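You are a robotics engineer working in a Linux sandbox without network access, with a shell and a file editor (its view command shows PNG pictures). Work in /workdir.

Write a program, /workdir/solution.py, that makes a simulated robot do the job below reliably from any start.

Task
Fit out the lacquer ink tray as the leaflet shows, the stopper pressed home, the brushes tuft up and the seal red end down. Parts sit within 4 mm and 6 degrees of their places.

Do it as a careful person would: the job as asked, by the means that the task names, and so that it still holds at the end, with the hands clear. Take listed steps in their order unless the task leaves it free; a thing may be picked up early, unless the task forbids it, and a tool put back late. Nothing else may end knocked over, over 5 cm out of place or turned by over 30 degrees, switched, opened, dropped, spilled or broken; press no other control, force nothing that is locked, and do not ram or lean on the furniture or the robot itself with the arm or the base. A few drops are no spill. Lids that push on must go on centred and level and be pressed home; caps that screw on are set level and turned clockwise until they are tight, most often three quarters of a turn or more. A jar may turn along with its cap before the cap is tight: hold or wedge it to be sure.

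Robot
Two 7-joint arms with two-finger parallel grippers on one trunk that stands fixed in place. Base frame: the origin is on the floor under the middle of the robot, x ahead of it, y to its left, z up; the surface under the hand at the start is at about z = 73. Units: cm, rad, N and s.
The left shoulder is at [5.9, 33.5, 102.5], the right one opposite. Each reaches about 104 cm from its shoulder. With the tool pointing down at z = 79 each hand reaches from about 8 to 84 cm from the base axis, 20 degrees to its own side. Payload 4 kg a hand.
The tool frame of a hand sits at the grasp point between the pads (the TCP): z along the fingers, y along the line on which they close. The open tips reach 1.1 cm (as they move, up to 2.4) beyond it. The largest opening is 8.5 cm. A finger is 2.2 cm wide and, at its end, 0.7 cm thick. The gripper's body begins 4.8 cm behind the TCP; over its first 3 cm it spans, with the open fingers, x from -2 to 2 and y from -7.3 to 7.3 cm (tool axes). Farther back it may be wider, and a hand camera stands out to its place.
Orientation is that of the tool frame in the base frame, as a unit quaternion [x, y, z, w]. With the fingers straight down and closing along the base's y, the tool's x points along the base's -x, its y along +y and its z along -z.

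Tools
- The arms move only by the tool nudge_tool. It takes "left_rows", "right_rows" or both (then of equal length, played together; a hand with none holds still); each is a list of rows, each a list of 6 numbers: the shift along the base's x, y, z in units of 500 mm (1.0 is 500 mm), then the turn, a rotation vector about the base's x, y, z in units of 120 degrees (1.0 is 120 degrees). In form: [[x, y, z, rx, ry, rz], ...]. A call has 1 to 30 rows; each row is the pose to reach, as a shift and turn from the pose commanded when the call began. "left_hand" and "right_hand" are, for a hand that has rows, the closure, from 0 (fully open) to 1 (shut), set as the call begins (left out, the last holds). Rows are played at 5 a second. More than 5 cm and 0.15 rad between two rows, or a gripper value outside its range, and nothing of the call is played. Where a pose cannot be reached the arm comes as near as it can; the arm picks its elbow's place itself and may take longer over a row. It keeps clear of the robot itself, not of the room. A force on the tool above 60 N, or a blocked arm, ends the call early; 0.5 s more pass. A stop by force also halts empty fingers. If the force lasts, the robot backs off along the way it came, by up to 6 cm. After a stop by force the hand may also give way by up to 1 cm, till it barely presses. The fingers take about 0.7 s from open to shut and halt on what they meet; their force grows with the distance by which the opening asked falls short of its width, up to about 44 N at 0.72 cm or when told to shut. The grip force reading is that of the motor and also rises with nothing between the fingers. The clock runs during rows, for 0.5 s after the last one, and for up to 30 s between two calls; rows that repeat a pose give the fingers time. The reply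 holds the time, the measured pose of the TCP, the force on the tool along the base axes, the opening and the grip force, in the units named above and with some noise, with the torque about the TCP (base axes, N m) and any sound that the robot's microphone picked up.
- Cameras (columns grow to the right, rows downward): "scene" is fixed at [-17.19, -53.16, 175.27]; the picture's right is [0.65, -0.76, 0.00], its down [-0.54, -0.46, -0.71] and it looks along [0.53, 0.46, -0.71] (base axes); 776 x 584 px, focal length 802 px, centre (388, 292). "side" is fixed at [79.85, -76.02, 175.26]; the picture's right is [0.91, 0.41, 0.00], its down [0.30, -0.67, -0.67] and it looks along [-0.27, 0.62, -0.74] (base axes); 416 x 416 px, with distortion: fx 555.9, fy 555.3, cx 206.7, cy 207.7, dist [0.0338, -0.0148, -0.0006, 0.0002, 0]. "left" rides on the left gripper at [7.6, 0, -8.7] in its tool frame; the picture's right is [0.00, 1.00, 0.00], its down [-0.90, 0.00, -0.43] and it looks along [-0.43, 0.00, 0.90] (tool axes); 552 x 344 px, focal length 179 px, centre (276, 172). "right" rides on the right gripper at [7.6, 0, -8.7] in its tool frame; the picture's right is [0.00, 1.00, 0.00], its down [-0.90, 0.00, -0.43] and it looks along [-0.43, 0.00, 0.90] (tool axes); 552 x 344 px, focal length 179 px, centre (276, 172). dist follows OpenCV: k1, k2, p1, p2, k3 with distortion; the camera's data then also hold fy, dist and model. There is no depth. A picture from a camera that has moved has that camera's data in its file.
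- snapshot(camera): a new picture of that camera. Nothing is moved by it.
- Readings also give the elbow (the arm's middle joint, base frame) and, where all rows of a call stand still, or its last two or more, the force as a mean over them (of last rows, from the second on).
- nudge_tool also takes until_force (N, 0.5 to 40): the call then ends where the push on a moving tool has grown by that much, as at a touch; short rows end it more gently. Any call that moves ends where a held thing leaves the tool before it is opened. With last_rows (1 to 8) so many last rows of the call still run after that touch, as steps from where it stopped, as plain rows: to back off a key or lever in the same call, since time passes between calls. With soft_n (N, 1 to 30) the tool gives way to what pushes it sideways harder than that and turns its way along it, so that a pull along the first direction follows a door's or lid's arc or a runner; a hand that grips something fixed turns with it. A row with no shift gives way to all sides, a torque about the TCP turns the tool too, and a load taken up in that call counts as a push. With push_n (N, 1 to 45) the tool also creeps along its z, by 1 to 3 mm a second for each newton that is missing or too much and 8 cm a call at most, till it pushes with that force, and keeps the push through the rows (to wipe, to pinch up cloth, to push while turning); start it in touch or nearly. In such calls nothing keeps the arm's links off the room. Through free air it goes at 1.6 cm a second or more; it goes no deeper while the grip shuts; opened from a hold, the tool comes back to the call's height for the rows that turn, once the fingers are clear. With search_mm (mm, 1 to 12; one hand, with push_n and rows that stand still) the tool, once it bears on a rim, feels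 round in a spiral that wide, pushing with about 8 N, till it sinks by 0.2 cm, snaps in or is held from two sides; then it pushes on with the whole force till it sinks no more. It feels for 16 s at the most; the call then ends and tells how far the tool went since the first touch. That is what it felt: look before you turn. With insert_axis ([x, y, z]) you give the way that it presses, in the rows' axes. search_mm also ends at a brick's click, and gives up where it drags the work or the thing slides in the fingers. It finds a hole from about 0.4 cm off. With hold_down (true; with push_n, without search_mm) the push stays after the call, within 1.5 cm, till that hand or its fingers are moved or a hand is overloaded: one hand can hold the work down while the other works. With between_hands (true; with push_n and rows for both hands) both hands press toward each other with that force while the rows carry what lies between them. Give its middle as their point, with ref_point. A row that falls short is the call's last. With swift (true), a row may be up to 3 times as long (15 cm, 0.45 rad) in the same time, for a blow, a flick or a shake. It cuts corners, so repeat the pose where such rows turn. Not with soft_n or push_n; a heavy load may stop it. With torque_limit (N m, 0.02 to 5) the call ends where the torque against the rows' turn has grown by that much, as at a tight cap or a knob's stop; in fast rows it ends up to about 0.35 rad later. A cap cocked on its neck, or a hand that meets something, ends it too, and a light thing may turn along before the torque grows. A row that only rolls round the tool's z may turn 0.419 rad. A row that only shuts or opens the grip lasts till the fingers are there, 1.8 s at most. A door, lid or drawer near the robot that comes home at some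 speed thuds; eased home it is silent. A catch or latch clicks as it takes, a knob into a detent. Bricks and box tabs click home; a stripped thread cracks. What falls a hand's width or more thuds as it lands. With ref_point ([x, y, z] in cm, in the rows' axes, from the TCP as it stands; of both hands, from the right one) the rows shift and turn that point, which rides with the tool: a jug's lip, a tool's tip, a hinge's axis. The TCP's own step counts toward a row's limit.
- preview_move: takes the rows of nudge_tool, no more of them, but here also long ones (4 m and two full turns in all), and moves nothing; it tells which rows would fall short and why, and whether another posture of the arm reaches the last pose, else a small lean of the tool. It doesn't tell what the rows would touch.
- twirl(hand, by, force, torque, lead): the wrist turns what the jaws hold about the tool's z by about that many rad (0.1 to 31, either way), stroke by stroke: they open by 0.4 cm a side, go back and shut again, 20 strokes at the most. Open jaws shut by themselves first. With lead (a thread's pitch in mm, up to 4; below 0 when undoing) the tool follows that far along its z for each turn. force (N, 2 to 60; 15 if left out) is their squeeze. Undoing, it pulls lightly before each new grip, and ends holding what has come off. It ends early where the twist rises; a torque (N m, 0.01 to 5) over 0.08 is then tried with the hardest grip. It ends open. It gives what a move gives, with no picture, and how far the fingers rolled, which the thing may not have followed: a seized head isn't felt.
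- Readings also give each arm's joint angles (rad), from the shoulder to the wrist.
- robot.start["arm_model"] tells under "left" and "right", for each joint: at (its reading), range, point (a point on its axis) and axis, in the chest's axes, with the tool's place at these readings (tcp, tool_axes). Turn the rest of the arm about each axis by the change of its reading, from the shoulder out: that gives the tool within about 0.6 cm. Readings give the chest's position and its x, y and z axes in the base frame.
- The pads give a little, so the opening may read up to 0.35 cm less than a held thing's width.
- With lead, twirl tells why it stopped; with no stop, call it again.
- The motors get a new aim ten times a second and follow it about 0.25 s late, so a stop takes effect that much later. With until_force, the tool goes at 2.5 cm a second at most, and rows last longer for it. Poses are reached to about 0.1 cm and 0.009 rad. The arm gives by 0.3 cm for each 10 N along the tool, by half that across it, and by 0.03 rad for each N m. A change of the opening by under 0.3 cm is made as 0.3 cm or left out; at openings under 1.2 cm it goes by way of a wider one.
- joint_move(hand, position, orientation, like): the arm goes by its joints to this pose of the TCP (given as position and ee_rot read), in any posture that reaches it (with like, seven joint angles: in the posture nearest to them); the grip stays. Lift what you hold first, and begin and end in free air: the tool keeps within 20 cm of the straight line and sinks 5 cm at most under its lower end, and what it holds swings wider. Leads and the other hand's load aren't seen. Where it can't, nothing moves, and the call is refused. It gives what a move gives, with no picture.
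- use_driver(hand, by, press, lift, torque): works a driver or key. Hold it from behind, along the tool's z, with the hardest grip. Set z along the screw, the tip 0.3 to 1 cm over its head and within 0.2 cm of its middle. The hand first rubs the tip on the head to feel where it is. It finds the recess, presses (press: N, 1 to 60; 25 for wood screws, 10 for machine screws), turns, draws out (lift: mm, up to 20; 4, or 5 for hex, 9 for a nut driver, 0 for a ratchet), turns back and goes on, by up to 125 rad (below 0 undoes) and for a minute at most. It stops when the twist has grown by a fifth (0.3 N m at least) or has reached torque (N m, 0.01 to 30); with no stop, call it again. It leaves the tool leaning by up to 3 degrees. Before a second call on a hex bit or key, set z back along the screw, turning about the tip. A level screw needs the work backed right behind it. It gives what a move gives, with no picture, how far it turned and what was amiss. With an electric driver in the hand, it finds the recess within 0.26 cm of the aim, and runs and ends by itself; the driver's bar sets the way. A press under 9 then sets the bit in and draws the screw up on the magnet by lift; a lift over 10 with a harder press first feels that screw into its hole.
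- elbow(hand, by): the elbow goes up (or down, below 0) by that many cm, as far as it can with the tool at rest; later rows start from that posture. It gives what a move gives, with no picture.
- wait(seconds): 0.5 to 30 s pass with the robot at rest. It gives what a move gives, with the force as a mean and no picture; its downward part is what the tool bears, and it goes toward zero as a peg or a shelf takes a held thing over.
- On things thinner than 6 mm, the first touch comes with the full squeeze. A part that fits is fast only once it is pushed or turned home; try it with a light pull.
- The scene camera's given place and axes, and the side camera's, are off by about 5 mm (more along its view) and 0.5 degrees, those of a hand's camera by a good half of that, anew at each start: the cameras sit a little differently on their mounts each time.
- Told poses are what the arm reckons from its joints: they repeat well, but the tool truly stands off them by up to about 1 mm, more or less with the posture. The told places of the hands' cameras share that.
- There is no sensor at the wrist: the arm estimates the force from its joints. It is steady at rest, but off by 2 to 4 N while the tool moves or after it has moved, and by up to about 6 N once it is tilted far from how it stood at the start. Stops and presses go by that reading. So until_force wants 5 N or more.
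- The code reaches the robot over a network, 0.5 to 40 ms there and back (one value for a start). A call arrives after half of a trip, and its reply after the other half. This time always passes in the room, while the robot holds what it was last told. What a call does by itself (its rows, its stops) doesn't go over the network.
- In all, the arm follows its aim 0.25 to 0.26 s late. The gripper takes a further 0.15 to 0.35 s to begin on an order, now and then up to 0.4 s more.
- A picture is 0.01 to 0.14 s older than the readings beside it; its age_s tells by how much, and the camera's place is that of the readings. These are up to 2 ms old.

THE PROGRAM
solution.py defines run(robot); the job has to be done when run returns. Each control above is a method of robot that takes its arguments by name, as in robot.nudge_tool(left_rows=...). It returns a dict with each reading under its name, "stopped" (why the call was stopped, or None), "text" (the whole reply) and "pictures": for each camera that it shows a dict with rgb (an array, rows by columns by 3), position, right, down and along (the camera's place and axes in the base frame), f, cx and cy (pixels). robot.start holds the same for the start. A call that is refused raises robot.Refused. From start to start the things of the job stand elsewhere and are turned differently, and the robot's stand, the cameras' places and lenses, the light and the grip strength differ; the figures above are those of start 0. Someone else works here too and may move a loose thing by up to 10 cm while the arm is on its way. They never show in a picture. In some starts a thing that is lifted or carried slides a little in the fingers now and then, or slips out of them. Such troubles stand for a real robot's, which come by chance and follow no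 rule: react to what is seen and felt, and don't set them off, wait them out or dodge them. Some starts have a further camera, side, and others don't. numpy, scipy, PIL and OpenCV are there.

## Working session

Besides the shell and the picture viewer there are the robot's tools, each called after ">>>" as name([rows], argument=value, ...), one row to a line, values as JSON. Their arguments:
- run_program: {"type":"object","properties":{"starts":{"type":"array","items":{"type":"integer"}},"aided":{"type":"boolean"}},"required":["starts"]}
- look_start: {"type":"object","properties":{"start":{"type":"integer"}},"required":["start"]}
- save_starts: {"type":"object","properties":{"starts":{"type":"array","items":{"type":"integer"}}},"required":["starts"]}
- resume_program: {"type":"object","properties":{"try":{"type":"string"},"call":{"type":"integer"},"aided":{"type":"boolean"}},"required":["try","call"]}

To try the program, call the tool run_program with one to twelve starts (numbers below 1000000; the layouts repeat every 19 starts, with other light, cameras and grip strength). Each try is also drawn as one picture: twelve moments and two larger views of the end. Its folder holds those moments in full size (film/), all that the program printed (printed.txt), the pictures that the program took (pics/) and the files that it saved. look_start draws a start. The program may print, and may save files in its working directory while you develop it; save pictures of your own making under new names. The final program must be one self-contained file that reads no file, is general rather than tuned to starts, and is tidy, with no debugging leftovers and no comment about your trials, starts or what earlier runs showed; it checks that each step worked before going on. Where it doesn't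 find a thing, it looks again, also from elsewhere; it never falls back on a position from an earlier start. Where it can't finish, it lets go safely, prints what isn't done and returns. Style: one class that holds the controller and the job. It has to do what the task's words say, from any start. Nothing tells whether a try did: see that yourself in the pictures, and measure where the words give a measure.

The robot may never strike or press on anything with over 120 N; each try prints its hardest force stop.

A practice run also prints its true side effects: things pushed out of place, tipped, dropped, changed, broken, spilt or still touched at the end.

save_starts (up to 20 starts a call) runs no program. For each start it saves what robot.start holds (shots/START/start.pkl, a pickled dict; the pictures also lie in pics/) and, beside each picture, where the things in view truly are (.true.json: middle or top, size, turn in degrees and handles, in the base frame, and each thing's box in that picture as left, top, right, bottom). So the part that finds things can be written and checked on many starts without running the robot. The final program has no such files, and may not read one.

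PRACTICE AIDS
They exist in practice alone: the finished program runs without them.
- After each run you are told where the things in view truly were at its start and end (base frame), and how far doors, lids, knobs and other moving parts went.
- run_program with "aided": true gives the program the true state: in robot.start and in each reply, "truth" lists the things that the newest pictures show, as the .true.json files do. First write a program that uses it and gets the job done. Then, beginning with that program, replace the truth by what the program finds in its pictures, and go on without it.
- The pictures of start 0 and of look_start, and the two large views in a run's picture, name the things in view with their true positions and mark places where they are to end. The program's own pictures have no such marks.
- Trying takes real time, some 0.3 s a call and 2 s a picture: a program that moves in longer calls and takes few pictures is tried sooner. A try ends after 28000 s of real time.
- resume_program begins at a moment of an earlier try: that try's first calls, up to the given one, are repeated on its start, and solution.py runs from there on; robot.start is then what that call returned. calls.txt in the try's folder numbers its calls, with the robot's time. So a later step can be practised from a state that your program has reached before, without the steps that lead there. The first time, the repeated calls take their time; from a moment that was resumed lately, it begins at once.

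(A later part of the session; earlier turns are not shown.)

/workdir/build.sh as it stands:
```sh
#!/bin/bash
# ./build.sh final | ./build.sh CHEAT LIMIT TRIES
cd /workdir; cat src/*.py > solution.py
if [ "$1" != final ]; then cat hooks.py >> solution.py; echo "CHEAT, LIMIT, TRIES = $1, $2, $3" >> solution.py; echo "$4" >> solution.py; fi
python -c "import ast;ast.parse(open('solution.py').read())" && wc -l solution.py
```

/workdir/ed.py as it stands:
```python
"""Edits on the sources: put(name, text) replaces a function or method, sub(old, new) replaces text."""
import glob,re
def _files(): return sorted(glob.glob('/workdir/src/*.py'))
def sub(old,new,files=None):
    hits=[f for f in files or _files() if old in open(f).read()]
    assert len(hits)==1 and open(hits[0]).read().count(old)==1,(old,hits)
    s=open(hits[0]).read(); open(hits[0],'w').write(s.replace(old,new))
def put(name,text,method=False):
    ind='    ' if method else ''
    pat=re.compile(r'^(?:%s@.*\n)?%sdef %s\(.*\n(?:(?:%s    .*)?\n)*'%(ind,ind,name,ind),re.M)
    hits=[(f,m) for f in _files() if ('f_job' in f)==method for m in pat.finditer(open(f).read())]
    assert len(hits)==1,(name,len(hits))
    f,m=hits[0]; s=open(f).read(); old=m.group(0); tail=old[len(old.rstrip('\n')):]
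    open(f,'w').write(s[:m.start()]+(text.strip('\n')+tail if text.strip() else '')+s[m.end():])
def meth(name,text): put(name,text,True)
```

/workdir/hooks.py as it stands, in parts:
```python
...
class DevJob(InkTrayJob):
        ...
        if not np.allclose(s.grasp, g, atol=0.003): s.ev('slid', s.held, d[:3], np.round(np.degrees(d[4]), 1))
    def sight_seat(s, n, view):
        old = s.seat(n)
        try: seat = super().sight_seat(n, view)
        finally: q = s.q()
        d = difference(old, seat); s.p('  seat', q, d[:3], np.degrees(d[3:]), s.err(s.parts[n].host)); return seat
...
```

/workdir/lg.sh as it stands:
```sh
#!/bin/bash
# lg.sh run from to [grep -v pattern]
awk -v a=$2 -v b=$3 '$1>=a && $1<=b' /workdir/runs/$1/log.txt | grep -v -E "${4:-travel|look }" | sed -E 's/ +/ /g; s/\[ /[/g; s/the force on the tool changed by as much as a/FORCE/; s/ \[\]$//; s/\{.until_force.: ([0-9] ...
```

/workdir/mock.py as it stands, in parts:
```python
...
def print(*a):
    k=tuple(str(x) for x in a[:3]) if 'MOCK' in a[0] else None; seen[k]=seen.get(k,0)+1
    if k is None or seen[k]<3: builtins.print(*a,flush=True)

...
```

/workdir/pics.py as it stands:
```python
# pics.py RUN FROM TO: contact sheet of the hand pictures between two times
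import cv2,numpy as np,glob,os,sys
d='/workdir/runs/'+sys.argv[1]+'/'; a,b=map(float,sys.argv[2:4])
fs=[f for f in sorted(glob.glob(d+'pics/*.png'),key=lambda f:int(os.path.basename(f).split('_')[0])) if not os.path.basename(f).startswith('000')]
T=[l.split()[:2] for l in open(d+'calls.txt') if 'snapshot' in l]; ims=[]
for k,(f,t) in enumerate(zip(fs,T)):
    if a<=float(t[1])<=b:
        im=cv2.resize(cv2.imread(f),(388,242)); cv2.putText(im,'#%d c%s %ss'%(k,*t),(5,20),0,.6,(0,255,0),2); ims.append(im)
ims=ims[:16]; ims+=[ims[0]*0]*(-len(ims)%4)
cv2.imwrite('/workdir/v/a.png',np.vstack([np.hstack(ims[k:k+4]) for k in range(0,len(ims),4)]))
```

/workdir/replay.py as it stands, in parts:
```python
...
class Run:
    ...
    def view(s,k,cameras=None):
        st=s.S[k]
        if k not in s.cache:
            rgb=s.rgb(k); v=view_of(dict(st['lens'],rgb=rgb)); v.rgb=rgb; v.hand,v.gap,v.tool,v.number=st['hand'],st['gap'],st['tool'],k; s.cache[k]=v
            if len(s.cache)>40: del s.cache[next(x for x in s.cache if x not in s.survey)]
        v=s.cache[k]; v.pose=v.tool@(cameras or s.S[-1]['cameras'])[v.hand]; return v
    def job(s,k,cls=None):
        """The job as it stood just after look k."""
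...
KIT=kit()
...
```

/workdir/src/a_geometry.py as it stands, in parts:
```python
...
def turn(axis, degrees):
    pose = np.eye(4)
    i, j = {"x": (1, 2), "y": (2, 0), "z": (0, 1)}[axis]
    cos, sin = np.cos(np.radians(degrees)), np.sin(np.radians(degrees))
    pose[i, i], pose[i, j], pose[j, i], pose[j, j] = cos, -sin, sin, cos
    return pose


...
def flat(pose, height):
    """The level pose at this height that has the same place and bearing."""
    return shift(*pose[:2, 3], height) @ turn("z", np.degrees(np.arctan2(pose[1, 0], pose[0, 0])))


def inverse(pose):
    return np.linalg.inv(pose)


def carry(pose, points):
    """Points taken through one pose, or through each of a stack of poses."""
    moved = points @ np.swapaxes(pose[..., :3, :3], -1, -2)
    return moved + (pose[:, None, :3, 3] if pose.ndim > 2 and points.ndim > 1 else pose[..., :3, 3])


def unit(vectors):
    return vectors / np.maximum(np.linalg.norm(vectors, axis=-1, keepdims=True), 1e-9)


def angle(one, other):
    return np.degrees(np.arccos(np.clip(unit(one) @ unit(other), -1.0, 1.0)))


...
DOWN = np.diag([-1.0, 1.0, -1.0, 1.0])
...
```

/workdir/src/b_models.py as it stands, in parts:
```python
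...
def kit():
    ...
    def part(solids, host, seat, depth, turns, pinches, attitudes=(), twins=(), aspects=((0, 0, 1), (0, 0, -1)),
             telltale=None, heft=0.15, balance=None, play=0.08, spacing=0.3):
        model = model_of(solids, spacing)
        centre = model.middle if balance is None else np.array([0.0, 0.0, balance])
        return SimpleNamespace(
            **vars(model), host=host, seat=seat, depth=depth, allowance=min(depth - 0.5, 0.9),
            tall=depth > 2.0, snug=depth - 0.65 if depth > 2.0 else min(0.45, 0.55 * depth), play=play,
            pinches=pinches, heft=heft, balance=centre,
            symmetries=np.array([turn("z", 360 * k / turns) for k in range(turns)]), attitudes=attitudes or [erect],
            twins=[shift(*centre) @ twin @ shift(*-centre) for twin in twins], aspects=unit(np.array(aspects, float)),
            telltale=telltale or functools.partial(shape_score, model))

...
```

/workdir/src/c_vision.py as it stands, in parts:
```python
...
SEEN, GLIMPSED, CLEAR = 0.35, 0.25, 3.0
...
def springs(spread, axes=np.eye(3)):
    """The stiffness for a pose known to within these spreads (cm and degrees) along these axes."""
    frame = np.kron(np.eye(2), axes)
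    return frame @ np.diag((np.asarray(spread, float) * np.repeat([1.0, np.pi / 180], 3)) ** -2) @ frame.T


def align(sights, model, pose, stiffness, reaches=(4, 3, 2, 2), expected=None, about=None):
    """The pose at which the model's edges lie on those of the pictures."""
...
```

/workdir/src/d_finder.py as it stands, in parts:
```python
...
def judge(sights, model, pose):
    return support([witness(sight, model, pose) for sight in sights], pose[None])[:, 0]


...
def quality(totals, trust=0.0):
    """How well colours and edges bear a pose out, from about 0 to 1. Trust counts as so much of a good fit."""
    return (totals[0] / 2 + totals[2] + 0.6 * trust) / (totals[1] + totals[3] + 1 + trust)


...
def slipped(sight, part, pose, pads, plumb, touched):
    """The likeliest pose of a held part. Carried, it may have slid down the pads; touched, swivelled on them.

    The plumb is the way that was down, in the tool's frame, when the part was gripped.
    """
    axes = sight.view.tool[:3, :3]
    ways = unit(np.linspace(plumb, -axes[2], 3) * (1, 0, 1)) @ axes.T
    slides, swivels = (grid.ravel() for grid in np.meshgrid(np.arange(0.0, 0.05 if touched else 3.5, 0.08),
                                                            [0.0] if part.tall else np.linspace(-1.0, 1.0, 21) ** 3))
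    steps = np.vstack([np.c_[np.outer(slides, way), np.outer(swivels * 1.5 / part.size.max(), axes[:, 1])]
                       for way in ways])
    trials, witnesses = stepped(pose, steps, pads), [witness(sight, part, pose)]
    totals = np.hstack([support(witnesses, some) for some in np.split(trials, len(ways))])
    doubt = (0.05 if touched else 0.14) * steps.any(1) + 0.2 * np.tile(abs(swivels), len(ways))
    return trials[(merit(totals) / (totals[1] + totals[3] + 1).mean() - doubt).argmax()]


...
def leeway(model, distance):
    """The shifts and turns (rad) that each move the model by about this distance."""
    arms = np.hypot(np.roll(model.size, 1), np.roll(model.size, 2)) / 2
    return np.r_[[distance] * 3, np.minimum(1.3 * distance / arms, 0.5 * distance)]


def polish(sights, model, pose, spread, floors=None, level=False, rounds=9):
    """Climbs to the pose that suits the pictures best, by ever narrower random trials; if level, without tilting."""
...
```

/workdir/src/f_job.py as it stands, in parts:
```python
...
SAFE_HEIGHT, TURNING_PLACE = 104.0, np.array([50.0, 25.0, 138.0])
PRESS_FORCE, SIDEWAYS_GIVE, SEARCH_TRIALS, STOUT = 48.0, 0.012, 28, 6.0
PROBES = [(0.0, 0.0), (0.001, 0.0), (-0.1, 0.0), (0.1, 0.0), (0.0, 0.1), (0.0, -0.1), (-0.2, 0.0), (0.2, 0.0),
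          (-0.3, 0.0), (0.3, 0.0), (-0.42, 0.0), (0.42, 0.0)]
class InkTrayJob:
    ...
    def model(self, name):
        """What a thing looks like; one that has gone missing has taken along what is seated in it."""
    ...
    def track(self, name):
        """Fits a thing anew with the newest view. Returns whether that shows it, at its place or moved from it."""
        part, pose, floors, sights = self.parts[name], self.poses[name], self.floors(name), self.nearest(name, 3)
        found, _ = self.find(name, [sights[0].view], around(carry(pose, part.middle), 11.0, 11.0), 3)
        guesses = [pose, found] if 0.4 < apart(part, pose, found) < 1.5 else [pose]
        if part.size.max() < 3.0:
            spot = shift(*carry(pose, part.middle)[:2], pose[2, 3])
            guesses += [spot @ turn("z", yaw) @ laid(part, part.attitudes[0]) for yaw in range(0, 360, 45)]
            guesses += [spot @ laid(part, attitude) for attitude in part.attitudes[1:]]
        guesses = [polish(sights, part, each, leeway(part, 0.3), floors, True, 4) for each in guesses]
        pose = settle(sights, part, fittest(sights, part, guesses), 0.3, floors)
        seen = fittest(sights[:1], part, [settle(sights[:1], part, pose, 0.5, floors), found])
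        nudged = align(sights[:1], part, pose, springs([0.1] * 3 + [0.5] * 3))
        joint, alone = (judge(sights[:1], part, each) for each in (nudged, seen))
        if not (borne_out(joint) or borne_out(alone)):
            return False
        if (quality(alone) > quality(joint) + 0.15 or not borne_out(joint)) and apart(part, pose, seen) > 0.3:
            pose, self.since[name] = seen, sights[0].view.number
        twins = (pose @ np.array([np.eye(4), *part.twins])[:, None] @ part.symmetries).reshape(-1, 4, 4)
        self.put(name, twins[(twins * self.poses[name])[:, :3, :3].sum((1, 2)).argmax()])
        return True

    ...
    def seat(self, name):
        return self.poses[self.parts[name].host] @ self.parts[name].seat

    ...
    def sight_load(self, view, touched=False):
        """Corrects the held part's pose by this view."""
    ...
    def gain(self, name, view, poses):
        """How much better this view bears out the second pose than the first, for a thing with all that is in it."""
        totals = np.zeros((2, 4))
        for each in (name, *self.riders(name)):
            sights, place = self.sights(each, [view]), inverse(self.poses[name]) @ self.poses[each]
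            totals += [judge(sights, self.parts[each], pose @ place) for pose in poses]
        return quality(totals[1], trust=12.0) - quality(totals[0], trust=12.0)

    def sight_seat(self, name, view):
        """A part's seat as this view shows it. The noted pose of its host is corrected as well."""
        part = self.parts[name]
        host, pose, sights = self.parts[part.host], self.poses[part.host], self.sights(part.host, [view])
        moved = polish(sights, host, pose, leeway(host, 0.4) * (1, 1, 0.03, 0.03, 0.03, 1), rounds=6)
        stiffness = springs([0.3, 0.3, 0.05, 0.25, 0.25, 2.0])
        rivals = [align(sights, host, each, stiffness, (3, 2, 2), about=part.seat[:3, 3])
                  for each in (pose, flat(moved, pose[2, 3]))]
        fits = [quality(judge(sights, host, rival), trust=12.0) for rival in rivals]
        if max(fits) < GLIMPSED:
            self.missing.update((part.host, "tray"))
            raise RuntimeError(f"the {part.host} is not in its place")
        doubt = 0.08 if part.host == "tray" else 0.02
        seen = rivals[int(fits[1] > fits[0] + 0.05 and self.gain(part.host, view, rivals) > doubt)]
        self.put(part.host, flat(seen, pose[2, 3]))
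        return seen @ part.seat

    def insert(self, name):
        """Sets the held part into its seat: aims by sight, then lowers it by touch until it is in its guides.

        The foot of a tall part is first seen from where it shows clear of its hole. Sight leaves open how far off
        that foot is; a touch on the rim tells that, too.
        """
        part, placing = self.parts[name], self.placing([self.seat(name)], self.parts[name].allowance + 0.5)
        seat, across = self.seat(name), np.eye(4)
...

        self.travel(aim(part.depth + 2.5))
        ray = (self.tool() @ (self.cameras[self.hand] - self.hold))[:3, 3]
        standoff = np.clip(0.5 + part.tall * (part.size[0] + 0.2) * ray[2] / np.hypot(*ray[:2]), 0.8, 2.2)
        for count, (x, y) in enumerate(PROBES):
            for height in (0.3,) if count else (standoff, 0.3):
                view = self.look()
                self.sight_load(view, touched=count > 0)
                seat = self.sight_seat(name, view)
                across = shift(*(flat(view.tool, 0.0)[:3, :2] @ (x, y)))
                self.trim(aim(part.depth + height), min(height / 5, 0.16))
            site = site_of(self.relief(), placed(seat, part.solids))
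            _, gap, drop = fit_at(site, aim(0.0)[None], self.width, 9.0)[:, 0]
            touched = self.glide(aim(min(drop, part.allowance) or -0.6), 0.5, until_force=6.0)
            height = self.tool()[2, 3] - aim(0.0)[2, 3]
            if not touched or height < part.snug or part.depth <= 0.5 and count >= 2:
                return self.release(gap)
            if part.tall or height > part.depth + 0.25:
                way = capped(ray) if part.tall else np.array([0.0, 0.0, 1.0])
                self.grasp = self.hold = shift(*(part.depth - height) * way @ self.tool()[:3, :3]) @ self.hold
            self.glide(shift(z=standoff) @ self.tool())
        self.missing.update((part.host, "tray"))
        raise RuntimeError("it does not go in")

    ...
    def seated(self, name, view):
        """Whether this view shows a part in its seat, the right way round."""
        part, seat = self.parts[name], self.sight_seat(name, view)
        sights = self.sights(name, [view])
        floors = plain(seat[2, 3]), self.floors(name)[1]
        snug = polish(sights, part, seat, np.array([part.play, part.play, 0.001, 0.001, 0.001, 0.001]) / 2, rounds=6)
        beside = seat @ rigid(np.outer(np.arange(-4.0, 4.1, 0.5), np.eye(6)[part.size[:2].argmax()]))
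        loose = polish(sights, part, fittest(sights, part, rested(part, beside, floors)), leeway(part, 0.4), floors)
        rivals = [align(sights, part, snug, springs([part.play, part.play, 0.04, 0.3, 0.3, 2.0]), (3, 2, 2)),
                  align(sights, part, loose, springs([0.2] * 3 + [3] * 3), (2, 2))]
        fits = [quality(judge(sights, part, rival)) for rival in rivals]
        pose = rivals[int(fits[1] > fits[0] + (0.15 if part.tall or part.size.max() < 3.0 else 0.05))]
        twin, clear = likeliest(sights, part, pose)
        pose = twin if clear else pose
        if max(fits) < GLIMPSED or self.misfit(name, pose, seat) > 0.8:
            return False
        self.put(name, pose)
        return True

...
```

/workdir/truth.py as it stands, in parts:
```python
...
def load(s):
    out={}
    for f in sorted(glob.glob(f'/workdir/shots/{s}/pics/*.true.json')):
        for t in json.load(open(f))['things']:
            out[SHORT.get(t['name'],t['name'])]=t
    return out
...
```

```bash
cd /workdir && cat > e2.py <<'E'
from ed import *
sub("snug=depth - 0.65 if depth > 2.0 else min(0.45, 0.55 * depth), play=play,","snug=depth - 0.65 if depth > 2.0 else min(0.45, 0.15 + depth / 4), play=play,")
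sub("PROBES = [(0.0, 0.0), (0.001, 0.0),","PROBES = [(0.0, 0.0), (0.0, 0.0),")
sub('''    doubt = (0.05 if touched else 0.14) * steps.any(1) + 0.2 * np.tile(abs(swivels), len(ways))
''','''    doubt = (0.05 if touched else 0.14) * (3 if part.small else 1) * steps.any(1)
    doubt += 0.2 * np.tile(abs(swivels), len(ways))
''')
sub("pinches=pinches, heft=heft, balance=centre,","small=model.size.max() < 3.0, pinches=pinches, heft=heft, balance=centre,")
sub("        if part.size.max() < 3.0:\n","        if part.small:\n")
sub("(0.15 if part.tall or part.size.max() < 3.0 else 0.05)","(0.15 if part.tall or part.small else 0.05)")
meth('sight_seat','''    def sight_seat(self, name, view):
        """A part's seat as this view shows it. The noted pose of its host is corrected as well.

        A view from low down says little about how far off the seat is, so that distance stays as it was noted.
        """
        part = self.parts[name]
        host, pose, sights = self.parts[part.host], self.poses[part.host], self.sights(part.host, [view])
        ray = carry(pose, part.seat[:3, 3]) - view.pose[:3, 3]
        if angle(ray, DOWN[2, :3]) > LOW_VIEW:
            axes = turn("z", np.degrees(np.arctan2(ray[1], ray[0])))[:3, :3]
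            guesses, stiffness = [pose], springs([0.005, 0.3, 0.1, 0.1, 0.1, 0.5], axes)
        else:
            moved = polish(sights, host, pose, leeway(host, 0.4) * (1, 1, 0.03, 0.03, 0.03, 1), rounds=6)
            guesses, stiffness = [pose, flat(moved, pose[2, 3])], springs([0.3, 0.3, 0.05, 0.25, 0.25, 2.0])
        rivals = [align(sights, host, each, stiffness, (3, 2, 2), about=part.seat[:3, 3]) for each in guesses]
        fits = [quality(judge(sights, host, rival), trust=12.0) for rival in rivals]
        if max(fits) < GLIMPSED:
            self.missing.update((part.host, "tray"))
            raise RuntimeError(f"the {part.host} is not in its place")
        doubt = 0.08 if part.host == "tray" else 0.02
        seen = rivals[int(fits[-1] > fits[0] + 0.05 and self.gain(part.host, view, rivals) > doubt)]
        self.put(part.host, flat(seen, pose[2, 3]))
        return seen @ part.seat
''')
sub("PRESS_FORCE, SIDEWAYS_GIVE, SEARCH_TRIALS, STOUT = 48.0, 0.012, 28, 6.0","PRESS_FORCE, SIDEWAYS_GIVE, SEARCH_TRIALS, STOUT, LOW_VIEW = 48.0, 0.012, 28, 6.0, 58.0")
sub('''            if not touched or height < part.snug or''','''            if part.small and height < -part.snug:
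                break
            if not touched or height < part.snug or''')
E
python e2.py; awk 'length>120' src/*.py; ./build.sh False 2200 8
cat > t_st4.py <<'E'
from replay import *
np.set_printoptions(precision=2,suppress=True,linewidth=220)
for d in sorted(glob.glob('runs/03*/states.pkl')):
    r=Run(d.split('/')[1])
    if r.blind: continue
    ks=[k for k,s in enumerate(r.S) if s['tag']=='insert' and s['held']=='stopper']
    if not ks or 'dropper' not in r.S[ks[0]]['truth']: continue
    out=[]; g=r.S[ks[0]]['grasp']; dp=r.S[ks[0]]['poses']['dropper']
    for k in ks[:3]:
        if k-ks[0]>2: break
        j=r.job(k); j.survey_views=[]; v=r.view(k,j.cameras); j.grasp=g; j.poses['dropper']=dp
        j.sight_load(v,k-ks[0]>1); seat=j.sight_seat('stopper',v); g=j.grasp; dp=j.poses['dropper']
        a=unit((seat[:3,3]-v.pose[:3,3])*(1,1,0)); M=np.array([a,np.cross((0,0,1),a),(0,0,1)]); T=r.S[k]['truth']
        ed=M@(carry(seat@inverse(KIT['stopper'].seat),KIT['dropper'].middle)-T['dropper']['centre']); es=M@(carry(j.poses['stopper'],KIT['stopper'].middle)-T['stopper']['centre'])
        out.append('d%s rel%s'%(ed,ed-es))
    print(r.name[-3:],' '.join(out[1:]))
E
./py t_st4.py
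```

```text
2293 solution.py
132 d[ 0.06 -0.03  0.13] rel[0.22 0.03 0.13] d[-0.04 -0.04  0.16] rel[ 0.07 -0.    0.1 ]
133 d[-0.01  0.02  0.13] rel[-0.01  0.09  0.04] d[-0.09 -0.04  0.14] rel[-0.08  0.01  0.11]
134 d[ 0.12  0.02 -0.01] rel[0.15 0.09 0.06]
135 d[0.   0.04 0.07] rel[ 0.07 -0.01  0.09] d[-0.04  0.07  0.06] rel[-0.01  0.05  0.11]
136 d[-0.02 -0.05  0.12] rel[ 0.03 -0.01  0.13] d[-0.02 -0.03  0.14] rel[ 0.   -0.04  0.18]
137 d[ 0.09 -0.07  0.06] rel[ 0.14 -0.02  0.11]
150 d[0.02 0.03 0.11] rel[ 0.1  -0.02  0.05] d[-0.08  0.03  0.14] rel[-0.06 -0.02  0.1 ]
139 d[-0.04  0.06  0.03] rel[ 0.02  0.07 -0.01] d[-0.04  0.04  0.01] rel[ 0.03  0.02 -0.07]
142 d[-0.03  0.1   0.06] rel[0.04 0.03 0.04]
151 d[0.02 0.11 0.1 ] rel[0.02 0.01 0.02]
152 d[-0.03  0.04  0.08] rel[-0.01 -0.01  0.06] d[0.11 0.05 0.02] rel[0.12 0.01 0.07]
153 d[ 0.   -0.01  0.05] rel[0.01 0.   0.07] d[0.   0.02 0.05] rel[0.04 0.01 0.05]
154 d[0.05 0.05 0.08] rel[0.07 0.02 0.09]
155 d[-0.01 -0.04  0.1 ] rel[0.09 0.   0.16]
156 d[0.11 0.01 0.08] rel[ 0.15 -0.01  0.07] d[ 0.12 -0.    0.09] rel[ 0.18 -0.01  0.16]
157 d[-0.08  0.09  0.07] rel[-0.12  0.05  0.09]
159 d[0.07 0.01 0.2 ] rel[0.07 0.03 0.06] d[-0.13 -0.01  0.04] rel[-0.16  0.02 -0.05]
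160 d[-0.03  0.09  0.07] rel[ 0.02 -0.02  0.15]
161 d[0.09 0.01 0.11] rel[0.18 0.03 0.1 ] d[-0.07 -0.01  0.16] rel[ 0.04 -0.07  0.13]
162 d[-0.02  0.08  0.06] rel[0.03 0.09 0.11]
163 d[0.07 0.   0.13] rel[0.05 0.08 0.16] d[-0.03  0.02  0.15] rel[-0.03  0.02  0.16]
164 d[0.07 0.03 0.09] rel[ 0.09 -0.06  0.09]
165 d[ 0.03 -0.05 -0.04] rel[ 0.18 -0.02 -0.02] d[-0.04  0.02  0.02] rel[0.1  0.07 0.01]
```

```bash
cd /workdir && cat > t_st5.py <<'E'
from replay import *
np.set_printoptions(precision=2,suppress=True,linewidth=220)
for d in sorted(glob.glob('runs/0[23]*/states.pkl')):
    name=d.split('/')[1]
    if name<'024': continue
    S=pickle.load(open(d,'rb')); ks=[k for k,s in enumerate(S) if s['tag']=='insert' and s['held']=='stopper']
    if len(ks)<3 or 'dropper' not in S[ks[0]]['truth']: continue
    ks=[k for i,k in enumerate(ks) if k-ks[0]==i]; s=S[ks[0]]
    cam=(s['tool']@s['cameras'][s['hand']])[:3,3]; a=unit((s['poses']['dropper'][:3,3]-cam)*(1,1,0)); t0=np.array(s['truth']['dropper']['centre']); p0=s['poses']['dropper'][:3,3]
    print(name[-3:],'true',' '.join('%.2f'%((S[k]['truth']['dropper']['centre']-t0)@a) for k in ks[1:]+[ks[-1]+1]),'| est',' '.join('%.2f'%((S[k+1]['poses']['dropper'][:3,3]-p0)@a) for k in ks[1:]))
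E
./py t_st5.py
```

```text
115 true 0.00 0.00 0.10 0.29 0.19 | est 0.18 0.23 0.28 0.47
118 true 0.00 0.00 0.19 0.19 0.17 | est 0.12 0.21 0.27 0.30
122 true 0.00 0.04 0.08 | est 0.11 0.16
132 true 0.00 0.10 0.10 0.10 0.19 0.19 0.19 0.17 0.17 0.17 0.23 | est 0.14 0.26 0.22 0.30 0.36 0.45 0.45 0.45 0.49 0.48
133 true 0.00 0.09 0.14 | est 0.09 0.13
135 true 0.00 0.05 0.05 -0.04 | est 0.09 0.08 0.07
136 true 0.00 0.00 0.00 0.00 0.22 | est 0.11 0.14 0.15 0.15
150 true 0.00 0.10 0.19 | est 0.03 0.10
139 true 0.00 0.00 -0.14 -0.14 | est 0.08 0.01 0.02
152 true 0.00 -0.14 -0.14 | est 0.09 0.01
153 true 0.00 0.00 0.00 0.00 0.00 0.00 0.05 0.05 0.05 0.05 0.05 -0.17 | est 0.01 -0.01 -0.01 -0.00 0.00 0.04 0.03 0.08 0.02 0.03 0.06
156 true 0.00 0.00 0.00 0.12 0.10 | est -0.01 -0.03 -0.01 -0.02
159 true 0.00 0.20 0.40 0.39 0.39 0.40 0.39 0.39 0.39 | est 0.20 0.33 0.48 0.54 0.52 0.54 0.55 0.53
161 true 0.00 0.17 0.36 | est 0.11 0.22
163 true 0.00 0.10 0.10 0.10 0.07 0.07 0.07 0.07 0.07 0.07 0.17 0.17 0.24 | est 0.29 0.40 0.55 0.49 0.48 0.53 0.50 0.45 0.45 0.49 0.56 0.56
165 true 0.00 0.07 0.21 | est -0.06 0.06
```

```bash
cd /workdir && cat > e3.py <<'E'
from ed import *
meth('sight_seat','''    def sight_seat(self, name, view, touched=False):
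        """A part's seat as this view shows it. The noted pose of its host is corrected as well.

        A view from low down cannot tell distance from height. It corrects the height only, or after a touch,
        which may have shifted the host, the distance only.
        """
        part = self.parts[name]
        host, pose, sights = self.parts[part.host], self.poses[part.host], self.sights(part.host, [view])
        ray = carry(pose, part.seat[:3, 3]) - view.pose[:3, 3]
        low = angle(ray, DOWN[2, :3]) > LOW_VIEW
        if low:
            axes = turn("z", np.degrees(np.arctan2(ray[1], ray[0])))[:3, :3]
            distance, height = (0.1, 0.002) if touched else (0.002, 0.1)
            guesses, stiffness = [pose], springs([distance, 0.3, height, 0.02, 0.02, 0.5], axes)
        else:
            moved = polish(sights, host, pose, leeway(host, 0.4) * (1, 1, 0.03, 0.03, 0.03, 1), rounds=6)
            guesses, stiffness = [pose, flat(moved, pose[2, 3])], springs([0.3, 0.3, 0.05, 0.25, 0.25, 2.0])
        rivals = [align(sights, host, each, stiffness, (3, 2, 2), about=part.seat[:3, 3]) for each in guesses]
        fits = [quality(judge(sights, host, rival), trust=12.0) for rival in rivals]
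        if max(fits) < GLIMPSED:
            self.missing.update((part.host, "tray"))
            raise RuntimeError(f"the {part.host} is not in its place")
        doubt = 0.08 if part.host == "tray" else 0.02
        seen = rivals[int(fits[-1] > fits[0] + 0.05 and self.gain(part.host, view, rivals) > doubt)]
        self.put(part.host, flat(seen, (seen if low else pose)[2, 3]))
        return seen @ part.seat
''')
sub("                seat = self.sight_seat(name, view)\n","                seat = self.sight_seat(name, view, touched=count > 0)\n")
sub("def sight_seat(s, n, view):","def sight_seat(s, n, view, touched=False):",['hooks.py'])
sub("super().sight_seat(n, view)","super().sight_seat(n, view, touched)",['hooks.py'])
E
python e3.py; ./build.sh False 2200 8
cat > t_st4.py <<'E'
from replay import *
np.set_printoptions(precision=2,suppress=True,linewidth=220)
for d in sorted(glob.glob('runs/0[23]*/states.pkl')):
    if d<'runs/024': continue
    r=Run(d.split('/')[1])
    if r.blind: continue
    ks=[k for k,s in enumerate(r.S) if s['tag']=='insert' and s['held']=='stopper']
    if not ks or 'dropper' not in r.S[ks[0]]['truth']: continue
    ks=[k for i,k in enumerate(ks) if k-ks[0]==i]
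    if len(ks)<3: continue
    out=[]; g=r.S[ks[0]]['grasp']; dp=r.S[ks[0]]['poses']['dropper']
    for k in ks:
        j=r.job(k); j.survey_views=[]; v=r.view(k,j.cameras); j.grasp=g; j.poses['dropper']=dp
        j.sight_load(v,k-ks[0]>1); seat=j.sight_seat('stopper',v,k-ks[0]>1); g=j.grasp; dp=j.poses['dropper']
        a=unit((seat[:3,3]-v.pose[:3,3])*(1,1,0)); M=np.array([a,np.cross((0,0,1),a),(0,0,1)]); T=r.S[k]['truth']
        ed=M@(carry(seat@inverse(KIT['stopper'].seat),KIT['dropper'].middle)-T['dropper']['centre']); es=M@(carry(j.poses['stopper'],KIT['stopper'].middle)-T['stopper']['centre'])
        out.append('%.2f/%.2f'%(ed[0],(ed-es)[0]))
    print(r.name[-3:],' '.join(out[1:]),'z %.2f'%(ed-es)[2])
E
./py t_st4.py
```

```text
2296 solution.py
132 0.06/0.22 0.01/0.12 0.05/0.21 0.09/0.19 0.03/0.17 0.09/0.19 0.09/0.22 0.14/0.24 0.17/0.28 0.18/0.32 z 0.15
133 -0.01/-0.01 -0.06/-0.05 z 0.10
135 0.00/0.07 -0.06/-0.03 -0.06/-0.02 z 0.12
136 -0.02/0.03 0.02/0.04 0.03/0.06 0.03/0.09 z 0.13
150 0.02/0.10 -0.05/-0.03 z 0.09
139 -0.04/0.02 -0.10/-0.03 0.02/0.12 z -0.03
152 -0.03/-0.01 0.01/0.02 z 0.13
153 0.00/0.01 -0.02/0.01 -0.06/0.02 -0.05/-0.01 -0.02/0.02 0.01/0.07 -0.03/-0.02 0.02/0.10 -0.03/0.04 -0.03/0.03 -0.00/0.02 z 0.10
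156 0.11/0.15 0.12/0.19 0.11/0.19 -0.03/-0.01 z 0.13
159 0.07/0.07 -0.03/-0.06 -0.08/-0.10 -0.02/-0.11 -0.02/-0.14 0.01/-0.03 0.01/-0.12 0.01/-0.12 z 0.13
161 0.09/0.18 0.02/0.13 z 0.08
163 0.07/0.05 0.03/0.02 0.09/0.05 0.07/-0.01 0.08/0.10 0.05/-0.02 0.10/0.03 0.11/0.04 0.10/0.08 0.10/0.03 0.06/0.07 0.08/0.05 z 0.14
165 0.03/0.18 0.05/0.19 z -0.04
```

```bash
cd /workdir && ./build.sh False 700 8 'STEPS[:] = STEPS[:10]' && cat resume.py | cut -c1-240
```

```text
2296 solution.py
# resume.py RUN TIME "step,step" [extra python]: builds a dev solution that goes on from the last empty-handed look before TIME
import pickle,sys,base64,subprocess,re
run,t,steps=sys.argv[1],float(sys.argv[2]),sys.argv[3].split(',')
S=pickle.load(open(f'/workdir/runs/{run}/states.pkl','rb'))
st=dict([x for x in S if x['t']<=t and not x['held']][-1]); st['steps']=steps; st.pop('truth')
subprocess.run(['./build.sh','False',str(st['t']+1500),'6','RESUME = %r\n%s'%(base64.b64encode(pickle.dumps(st)).decode(),' '.join(sys.argv[4:]))])
L=open(f'/workdir/runs/{run}/calls.txt').read().split('\n')
print(st['t'],st['tag'],st['name'],st['more'])
for l in L:
    m=re.search(r'(\d+\.\d+)',l)
    if m and abs(float(m.group(1))-st['t'])<0.6: print(l[:110])
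```

>>> run_program(starts=[170,171], aided=true)

```text
start 170: the program ran to its end; ended at 602 s after 263 calls; force stops 0; side effects: none; picture: runs/038_start170/film.png
truly, at the start (base frame, cm): short divider middle [70.0, 2.0, 74.6], turned -90.0 degrees; long divider middle [74.0, 2.0, 74.6], turned -90.0 degrees; purple inkstone middle [45.6, 19.8, 75.1], turned 91.0 degrees; ink stick rest middle [50.2, 29.5, 75.1], turned -72.0 degrees; vermilion ink stick middle [66.8, 22.4, 75.0], turned 118.0 degrees; copper water dropper middle [67.0, 30.5, 75.6], turned -46.0 degrees; seal paste pot middle [53.1, -27.0, 75.1], turned 106.0 degrees; blue porcelain lid middle [62.2, -26.4, 75.2], turned 10.0 degrees; walnut brush stand middle [55.0, -13.0, 75.7], turned -90.0 degrees; bamboo writing brush middle [70.0, -15.0, 83.8], turned -90.0 degrees; black writing brush middle [70.0, -21.0, 83.0], turned -90.0 degrees; red writing brush middle [70.0, -27.0, 82.1], turned -90.0 degrees; green stone seal middle [45.2, -25.9, 77.0], turned 1.0 degrees; brass stopper middle [44.2, 14.6, 74.6], turned -157.0 degrees; lacquer ink tray middle [56.0, 2.0, 74.9], turned -90.0 degrees; ink kit board middle [60.0, 2.0, 75.0], turned -90.0 degrees
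truly, at the end (base frame, cm): short divider middle [58.5, 4.4, 75.2], turned -90.0 degrees; long divider middle [56.0, 4.4, 75.2], turned 0.0 degrees; purple inkstone middle [52.9, 1.2, 75.7], turned -90.0 degrees; ink stick rest middle [52.8, 7.6, 75.7], turned -89.0 degrees; vermilion ink stick middle [60.2, 25.9, 74.6], turned 108.0 degrees; copper water dropper middle [61.7, 1.1, 76.2], turned -91.0 degrees; seal paste pot middle [61.9, 7.5, 75.7], turned 163.0 degrees; blue porcelain lid middle [61.8, 7.5, 77.7], turned 40.0 degrees; walnut brush stand middle [55.0, -13.0, 75.7], turned -90.0 degrees; bamboo writing brush middle [70.0, -15.0, 83.8], turned -90.0 degrees; black writing brush middle [70.0, -21.0, 83.0], turned -90.0 degrees; red writing brush middle [70.0, -27.0, 82.1], turned -90.0 degrees; green stone seal middle [45.2, -25.9, 77.0], turned 1.0 degrees; brass stopper middle [59.5, -1.0, 75.7], turned 53.0 degrees; striped cloth middle [61.5, 51.3, 75.7], its own corners [[71.4, 56.1, 74.8], [74.6, 51.6, 74.4], [52.5, 39.5, 73.0], [51.9, 56.4, 73.0]], 29% lying open
Not done: stopper
18 events, t 601.8 cpu 220 MB 287

start 171: the program ran to its end; ended at 527 s after 308 calls; force stops 0; side effects: none; picture: runs/038_start171/film.png
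truly, at the start (base frame, cm): short divider middle [65.0, 7.0, 74.6], turned -90.0 degrees; long divider middle [69.0, 7.0, 74.6], turned -90.0 degrees; purple inkstone middle [42.8, 23.3, 75.1], turned 104.0 degrees; ink stick rest middle [54.9, 26.5, 75.1], turned -26.0 degrees; vermilion ink stick middle [68.5, 27.2, 74.6], turned -150.0 degrees; copper water dropper middle [60.9, 38.8, 75.6], turned 118.0 degrees; seal paste pot middle [47.0, -19.0, 75.1], turned 77.0 degrees; blue porcelain lid middle [71.9, -19.2, 74.9], turned -88.0 degrees; walnut brush stand middle [50.0, -8.0, 75.7], turned -90.0 degrees; bamboo writing brush middle [65.0, -10.0, 83.8], turned -90.0 degrees; black writing brush middle [65.0, -16.0, 83.0], turned -90.0 degrees; red writing brush middle [65.0, -22.0, 82.1], turned -90.0 degrees; green stone seal middle [57.2, -21.2, 77.0], turned -158.0 degrees; brass stopper middle [69.3, 38.1, 74.6], turned 3.0 degrees; lacquer ink tray middle [51.0, 7.0, 74.9], turned -90.0 degrees; ink kit board middle [55.0, 7.0, 75.0], turned -90.0 degrees
truly, at the end (base frame, cm): short divider middle [53.6, 9.4, 75.2], turned -90.0 degrees; long divider middle [51.0, 9.4, 75.2], turned 0.0 degrees; purple inkstone middle [48.0, 6.2, 75.7], turned -90.0 degrees; ink stick rest middle [47.8, 12.6, 75.7], turned -90.0 degrees; vermilion ink stick middle [68.5, 27.2, 74.6], turned -150.0 degrees; copper water dropper middle [56.6, 6.0, 76.2], turned -90.0 degrees; seal paste pot middle [56.7, 12.7, 75.7], turned 93.0 degrees; blue porcelain lid middle [56.7, 12.7, 77.7], turned -42.0 degrees; walnut brush stand middle [50.0, -8.0, 75.7], turned -90.0 degrees; bamboo writing brush middle [65.0, -10.0, 83.8], turned -90.0 degrees; black writing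 brush middle [65.0, -16.0, 83.0], turned -90.0 degrees; red writing brush middle [65.0, -22.0, 82.1], turned -90.0 degrees; green stone seal middle [57.2, -21.2, 77.0], turned -158.0 degrees; brass stopper middle [56.6, 6.2, 78.4], turned -96.0 degrees; striped cloth middle [56.5, 56.3, 75.7], its own corners [[66.4, 61.1, 74.8], [69.6, 56.6, 74.4], [47.5, 44.5, 73.0], [46.9, 61.4, 73.0]], 29% lying open
The ink tray is fitted out.
9 events, t 527.1 cpu 132 MB 294
```

```bash
cd /workdir && cat runs/038_start170/events.txt | cut -c1-100 | head -20; echo; cat runs/038_start171/events.txt | cut -c1-100; t=$(grep -m1 "attempt stopper" runs/038_start170/log.txt | awk '{print $1}'); W=190 ./lg.sh 038_start170 $t $((t+75)) "look |resolve" | head -60
```

```text
349 no sweep stopper  
356 no sweep stopper  
356 FAIL stopper the arm does not get there
375 no sweep stopper  
380 no sweep stopper  
380 FAIL stopper the arm does not get there
403 no sweep stopper held 
423 slid stopper [0.11 0.   0.15] 26.8
429 unseated stopper
435 FAIL stopper the fingers cannot take it where it lies
464 FAIL stopper the fingers cannot take it where it lies
489 FAIL stopper the fingers cannot take it where it lies
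516 FAIL stopper the fingers cannot take it where it lies
542 FAIL stopper the fingers cannot take it where it lies
560 GAVE UP stopper
564 unseated dropper
568 unseated dropper
574 unseated dropper

260 slid pot [-0.02 -0.01  0.44] -0.3
292 FAIL dropper it slipped from the fingers
293 search dropper 0
362 no sweep lid held 
362 no sweep lid held 
407 set down stopper
419 no sweep stopper  
448 slid stopper [-0.04  0.04  0.38] 0.2
500 probes stopper 11
 337 seat [0.58 0.59] [0.04 -0.04 0. ] [-0. -0. -0.02] err [-0.05 -0.02 0.07] yaw 0.0 tilt 0.0/0
 337 seated lid True [0.89 0.82] misfit 0.10 err [0.04 0.01 0.09] yaw 0.0 tilt 0.1/0
 337 === attempt stopper
 342 travel r [50.44 16.2 79.64] [0.33 0.09 -0.94] miss [0. -0.01 -0.02] [3. 4. -0.] q [0.64 1. -0.6 1.32 1.01 0.87 1.81] [0.84 0.79 1.9 ] c 0.0
 342 track stopper True [0.41 0.56 0.57 0.56 0.56] err [-0.01 -0.03 0.01] yaw 0.0 tilt 94.0/94
 349 travel r [50. -46. 100.] [0. 0. -1.] miss [-0.03 0.1 0.04] [1. 2. 0.] q [-0.68 0.46 -0.59 1.5 0.27 1.26 2.15] [0.31 1.27 2.11] c 0.0
 349 !! no sweep stopper 
 349 from [49.96 45.99 99.98] [0. 0. -1.] [0.326, 0.511, 0.972, 1.536, -0.429, 1.323, -1.398] to [43.43 12.28 78.97] [0.32 0.76 -0.56]
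 356 joint l {} [59.83 48.68 120.62] F [-0.6, 0.7, -3.0] gap 3.13 0.1
 356 !! no sweep stopper 
 356 from [59.83 48.68 120.62] [0.31 0.76 -0.56] [-0.056, 0.356, -0.346, 1.363, 1.101, 1.414, -2.26] to [43.43 12.28 78.97] [0.32 0.76 -0.56]
 356 !! FAIL stopper the arm does not get there
 358 === attempt stopper
 361 travel l [50. 46. 100.] [0. 0. -1.] miss [0.01 0.04 0.05] [-0. 4. -2.] q [-0.58 0.43 -0.43 1.51 0.19 1.24 -2.15] [0.31 1.27 -2.26] c 0.0
 365 travel r [37.28 12.79 77.49] [-0.33 -0.09 -0.94] miss [0.01 -0.09 0.06] [4. -3. 4.] q [0.96 1.08 0.25 1.04 -0.41 1.37 -0.41] [0.14 1.32 -0.72] c 0.0
 365 track stopper True [0.63 0.64 0.63 0.64 0.64] err [0.01 -0.01 -0.02] yaw 0.0 tilt 94.0/94
 375 travel r [50. -46. 100.] [0. 0. -1.] miss [0.04 0.06 -0.05] [-1. -3. -7.] q [0.37 0.55 1.08 1.53 -0.49 1.36 -1.34] [0.31 1.27 -2.08] c 0.0
 375 !! no sweep stopper 
 375 from [50. 45.96 99.99] [0.01 0. -1. ] [-0.576, 0.429, -0.431, 1.506, 0.187, 1.241, -2.15] to [43.44 12.29 78.94] [0.32 0.76 -0.56]
 380 joint l {} [59.9 48.66 120.65] F [-1.2, 1.2, -2.4] gap 3.13 0.1
 380 !! no sweep stopper 
 380 from [59.9 48.66 120.65] [0.32 0.76 -0.56] [-0.054, 0.354, -0.342, 1.363, 1.1, 1.408, -2.26] to [43.44 12.29 78.94] [0.32 0.76 -0.56]
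 380 !! FAIL stopper the arm does not get there
 382 === attempt stopper
 385 travel l [50. 46. 100.] [0. 0. -1.] miss [-0.01 0.01 0.01] [-2. 1. 7.] q [-0.57 0.43 -0.42 1.5 0.18 1.24 -2.14] [0.31 1.27 -2.26] c 0.0
 390 travel r [43.08 19.06 78.62] [-0.17 0.62 -0.77] miss [-0.08 0.03 0.02] [6. 3. 6.] q [0.85 0.96 0.33 1.54 -1.36 0.9 -0.97] [-0.94 0.59 -1.17] c 0.0
 390 track stopper True [0.62 0.62 0.62 0.62 0.62] err [0.01 -0.01 0.02] yaw 0.0 tilt 94.0/94
 396 travel r [43.88 12.45 79.09] [0.2 0.57 -0.8 ] miss [-0.01 -0.07 -0.1 ] [1. -3. 1.] q [0.96 0.79 0.36 1.95 -1.92 0.56 -0.44] [-1.95 0.49 -0.38] c 2.7
 396 track stopper True [0.56 0.56 0.56 0.56 0.56] err [0.01 -0. 0.03] yaw 0.0 tilt 94.0/94
 396 take stopper right cost 8.6 lean 37 gap 2.9000000000000004 grasp [1.67 0. 3.2 ] [-0.87 0. -0.5 ] err [0.01 -0. 0.03] yaw 0.0 tilt 94.0/94
 396 trim 0.20 0 -1 -6 -9 0 -3 -5
 400 nudge r u8 [43.85 12.42 76.07] F [1.5, 0.7, 1.0] gap 2.92 0.1
 400 trim 0.14 0 3 4 3 -1 -4 -6
 403 held 1.37 29.6 [1.7, 0.5, 0.2]
 403 !! no sweep stopper held 
 403 from [43.89 12.41 77.59] [0.19 0.57 -0.8 ] [0.963, 0.834, 0.363, 1.957, -1.988, 0.581, -0.375] to [61.74 -0.4 83.71] [0.03 0.86 -0.5 ]
```

```bash
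cd /workdir && W=200 ./lg.sh 038_start170 403 432 "look |resolve|trim" | head -30; echo; W=150 ./lg.sh 038_start171 435 502 "look |resolve|trim|travel|nudge" | head -24; python pics.py 038_start170 420 432; cp v/a.png v/b.png; python pics.py 038_start171 425 460; python -c "
import cv2,numpy as np
a=cv2.imread('v/b.png');b=cv2.imread('v/a.png');cv2.imwrite('v/a.png',np.vstack([a,b]))"
```

```text
 403 held 1.37 29.6 [1.7, 0.5, 0.2]
 403 !! no sweep stopper held 
 403 from [43.89 12.41 77.59] [0.19 0.57 -0.8 ] [0.963, 0.834, 0.363, 1.957, -1.988, 0.581, -0.375] to [61.74 -0.4 83.71] [0.03 0.86 -0.5 ]
 418 joint r {} [50.99 1.76 122.4 ] F [1.6, -0.3, 0.4] gap 1.37 29.5
 421 travel r [61.74 -0.4 83.71] [0.03 0.86 -0.5 ] miss [0.02 0.01 0.01] [-3. 1. -2.] q [-0.26 1.16 -0.68 1.45 -0.73 0.68 2.1 ] [-1.03 0.83 2.27] c 0.0
 421 load [] [0.04 -0.02 0.04] [0.01 1.43 0.01] err [-0.03 -0.08 0.07] yaw 0.0 tilt 1.6/3
 421 seat [0.65 0.65] [-0.01 0.03 0. ] [-0.01 -0. 1.38] err [-0.02 -0.01 0.01] yaw -0.7 tilt 0.0/0
 423 load [] [0.11 0. 0.15] [-0.01 26.78 -0. ] err [-0.01 0.62 0.23] yaw 0.0 tilt 25.4/3
 423 !! slid stopper [0.11 0. 0.15] 26.8
 423 seat [0.61 0.62] [-0.05 0.05 0. ] [0.01 -0. -0.16] err [-0.07 0.04 0.01] yaw -0.9 tilt 0.0/0
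 426 nudge r u6 [61.75 0.01 81.31] F [1.4, -0.3, 2.0] gap 1.37 30.1 the force on the tool changed by as much as w
 426 sunk to [0.04 -0.03 0.27]
 429 seat [0.77 0.78] [0.16 0.17 -0.01] [-0. 0. 0.43] err [-0. 0.01 0.01] yaw -0.5 tilt 0.0/0
 429 seated stopper False [0.2 0.13] misfit 0.89 err [2.27 1.89 2.92] yaw 0.0 tilt 0.0/179
 429 !! unseated stopper
 429 === attempt stopper

 435 track stopper True [0.57 0.56 0.57 0.56 0.56] err [-0.12 -0.14 0.02] yaw 0.0 tilt 94.0/94
 435 take stopper left cost 4.2 lean 49 gap 2.9000000000000004 grasp [-1.75 0. 3.35] [0.71 0. -0.71] err [-0.12 -0.14 0.02] yaw 0.0 tilt 94.0/94
 442 held 1.32 43.5 [2.0, 2.5, -1.4]
 446 load [] [-0.02 -0.01 -0.01] [0.02 0.36 -0.01] err [-0.02 -0.02 0.12] yaw 0.0 tilt 0.3/2
 446 seat [0.68] [0.05 -0.02 0.1 ] [0. -0. 0.07] err [-0.09 -0.08 0.12] yaw -1.6 tilt 0.0/0
 448 load [] [-0.04 0.04 0.38] [-0.09 0.21 0.03] err [-0.02 0.29 -0.1 ] yaw 0.0 tilt 0.4/2
 448 !! slid stopper [-0.04 0.04 0.38] 0.2
 448 seat [0.67] [-0.01 0. -0.02] [0. -0. 0.1] err [-0.1 -0.08 0.1 ] yaw -1.5 tilt 0.0/0
 451 sunk to [0.03 0.05 0.66]
 452 load [] [-0.03 -0.03 -0.02] [0.08 0.19 -0.04] err [0.09 0.23 -0.14] yaw 0.0 tilt 0.6/2
 452 seat [0.67] [-0.02 -0.03 -0. ] [0. -0. 0.02] err [-0.12 -0.11 0.1 ] yaw -1.5 tilt 0.0/0
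 456 sunk to [0.02 -0.03 0.66]
 457 load [] [-0.02 0.04 -0.02] [-0.07 1.36 0.02] err [-0.06 0.27 -0.19] yaw 0.0 tilt 1.2/2
 457 seat [0.67] [0.02 -0.01 0. ] [0. -0. 0.04] err [-0.1 -0.12 0.1 ] yaw -1.5 tilt 0.0/0
 460 sunk to [0.04 0.1 0.62]
 461 load [] [-0.04 0.01 -0.03] [0.01 -1.44 -0.01] err [0.01 0.28 -0.09] yaw 0.0 tilt 2.7/2
 461 seat [0.68] [0. 0. 0.] [0. -0. 0.05] err [-0.1 -0.02 0.1 ] yaw -1.4 tilt 0.0/0
 464 sunk to [0. -0.09 0.67]
 465 load [] [-0.05 0.04 -0.03] [-0.08 0.26 0.02] err [-0.07 0.27 -0.08] yaw 0.0 tilt 1.6/3
 465 seat [0.67] [0.03 0.04 0. ] [0. -0. 0.12] err [-0.17 0.02 0.1 ] yaw -1.3 tilt 0.0/0
 467 sunk to [0.17 -0.05 0.66]
 468 load [] [-0.06 0.01 -0.03] [-0.01 -0.95 -0. ] err [0.01 0.28 -0.08] yaw 0.0 tilt 1.2/2
 468 seat [0.68] [0.02 -0.03 0. ] [0. -0. 0.07] err [-0.15 -0.01 0.1 ] yaw -1.2 tilt 0.0/0
 472 sunk to [-0.14 0.04 0.67]
```

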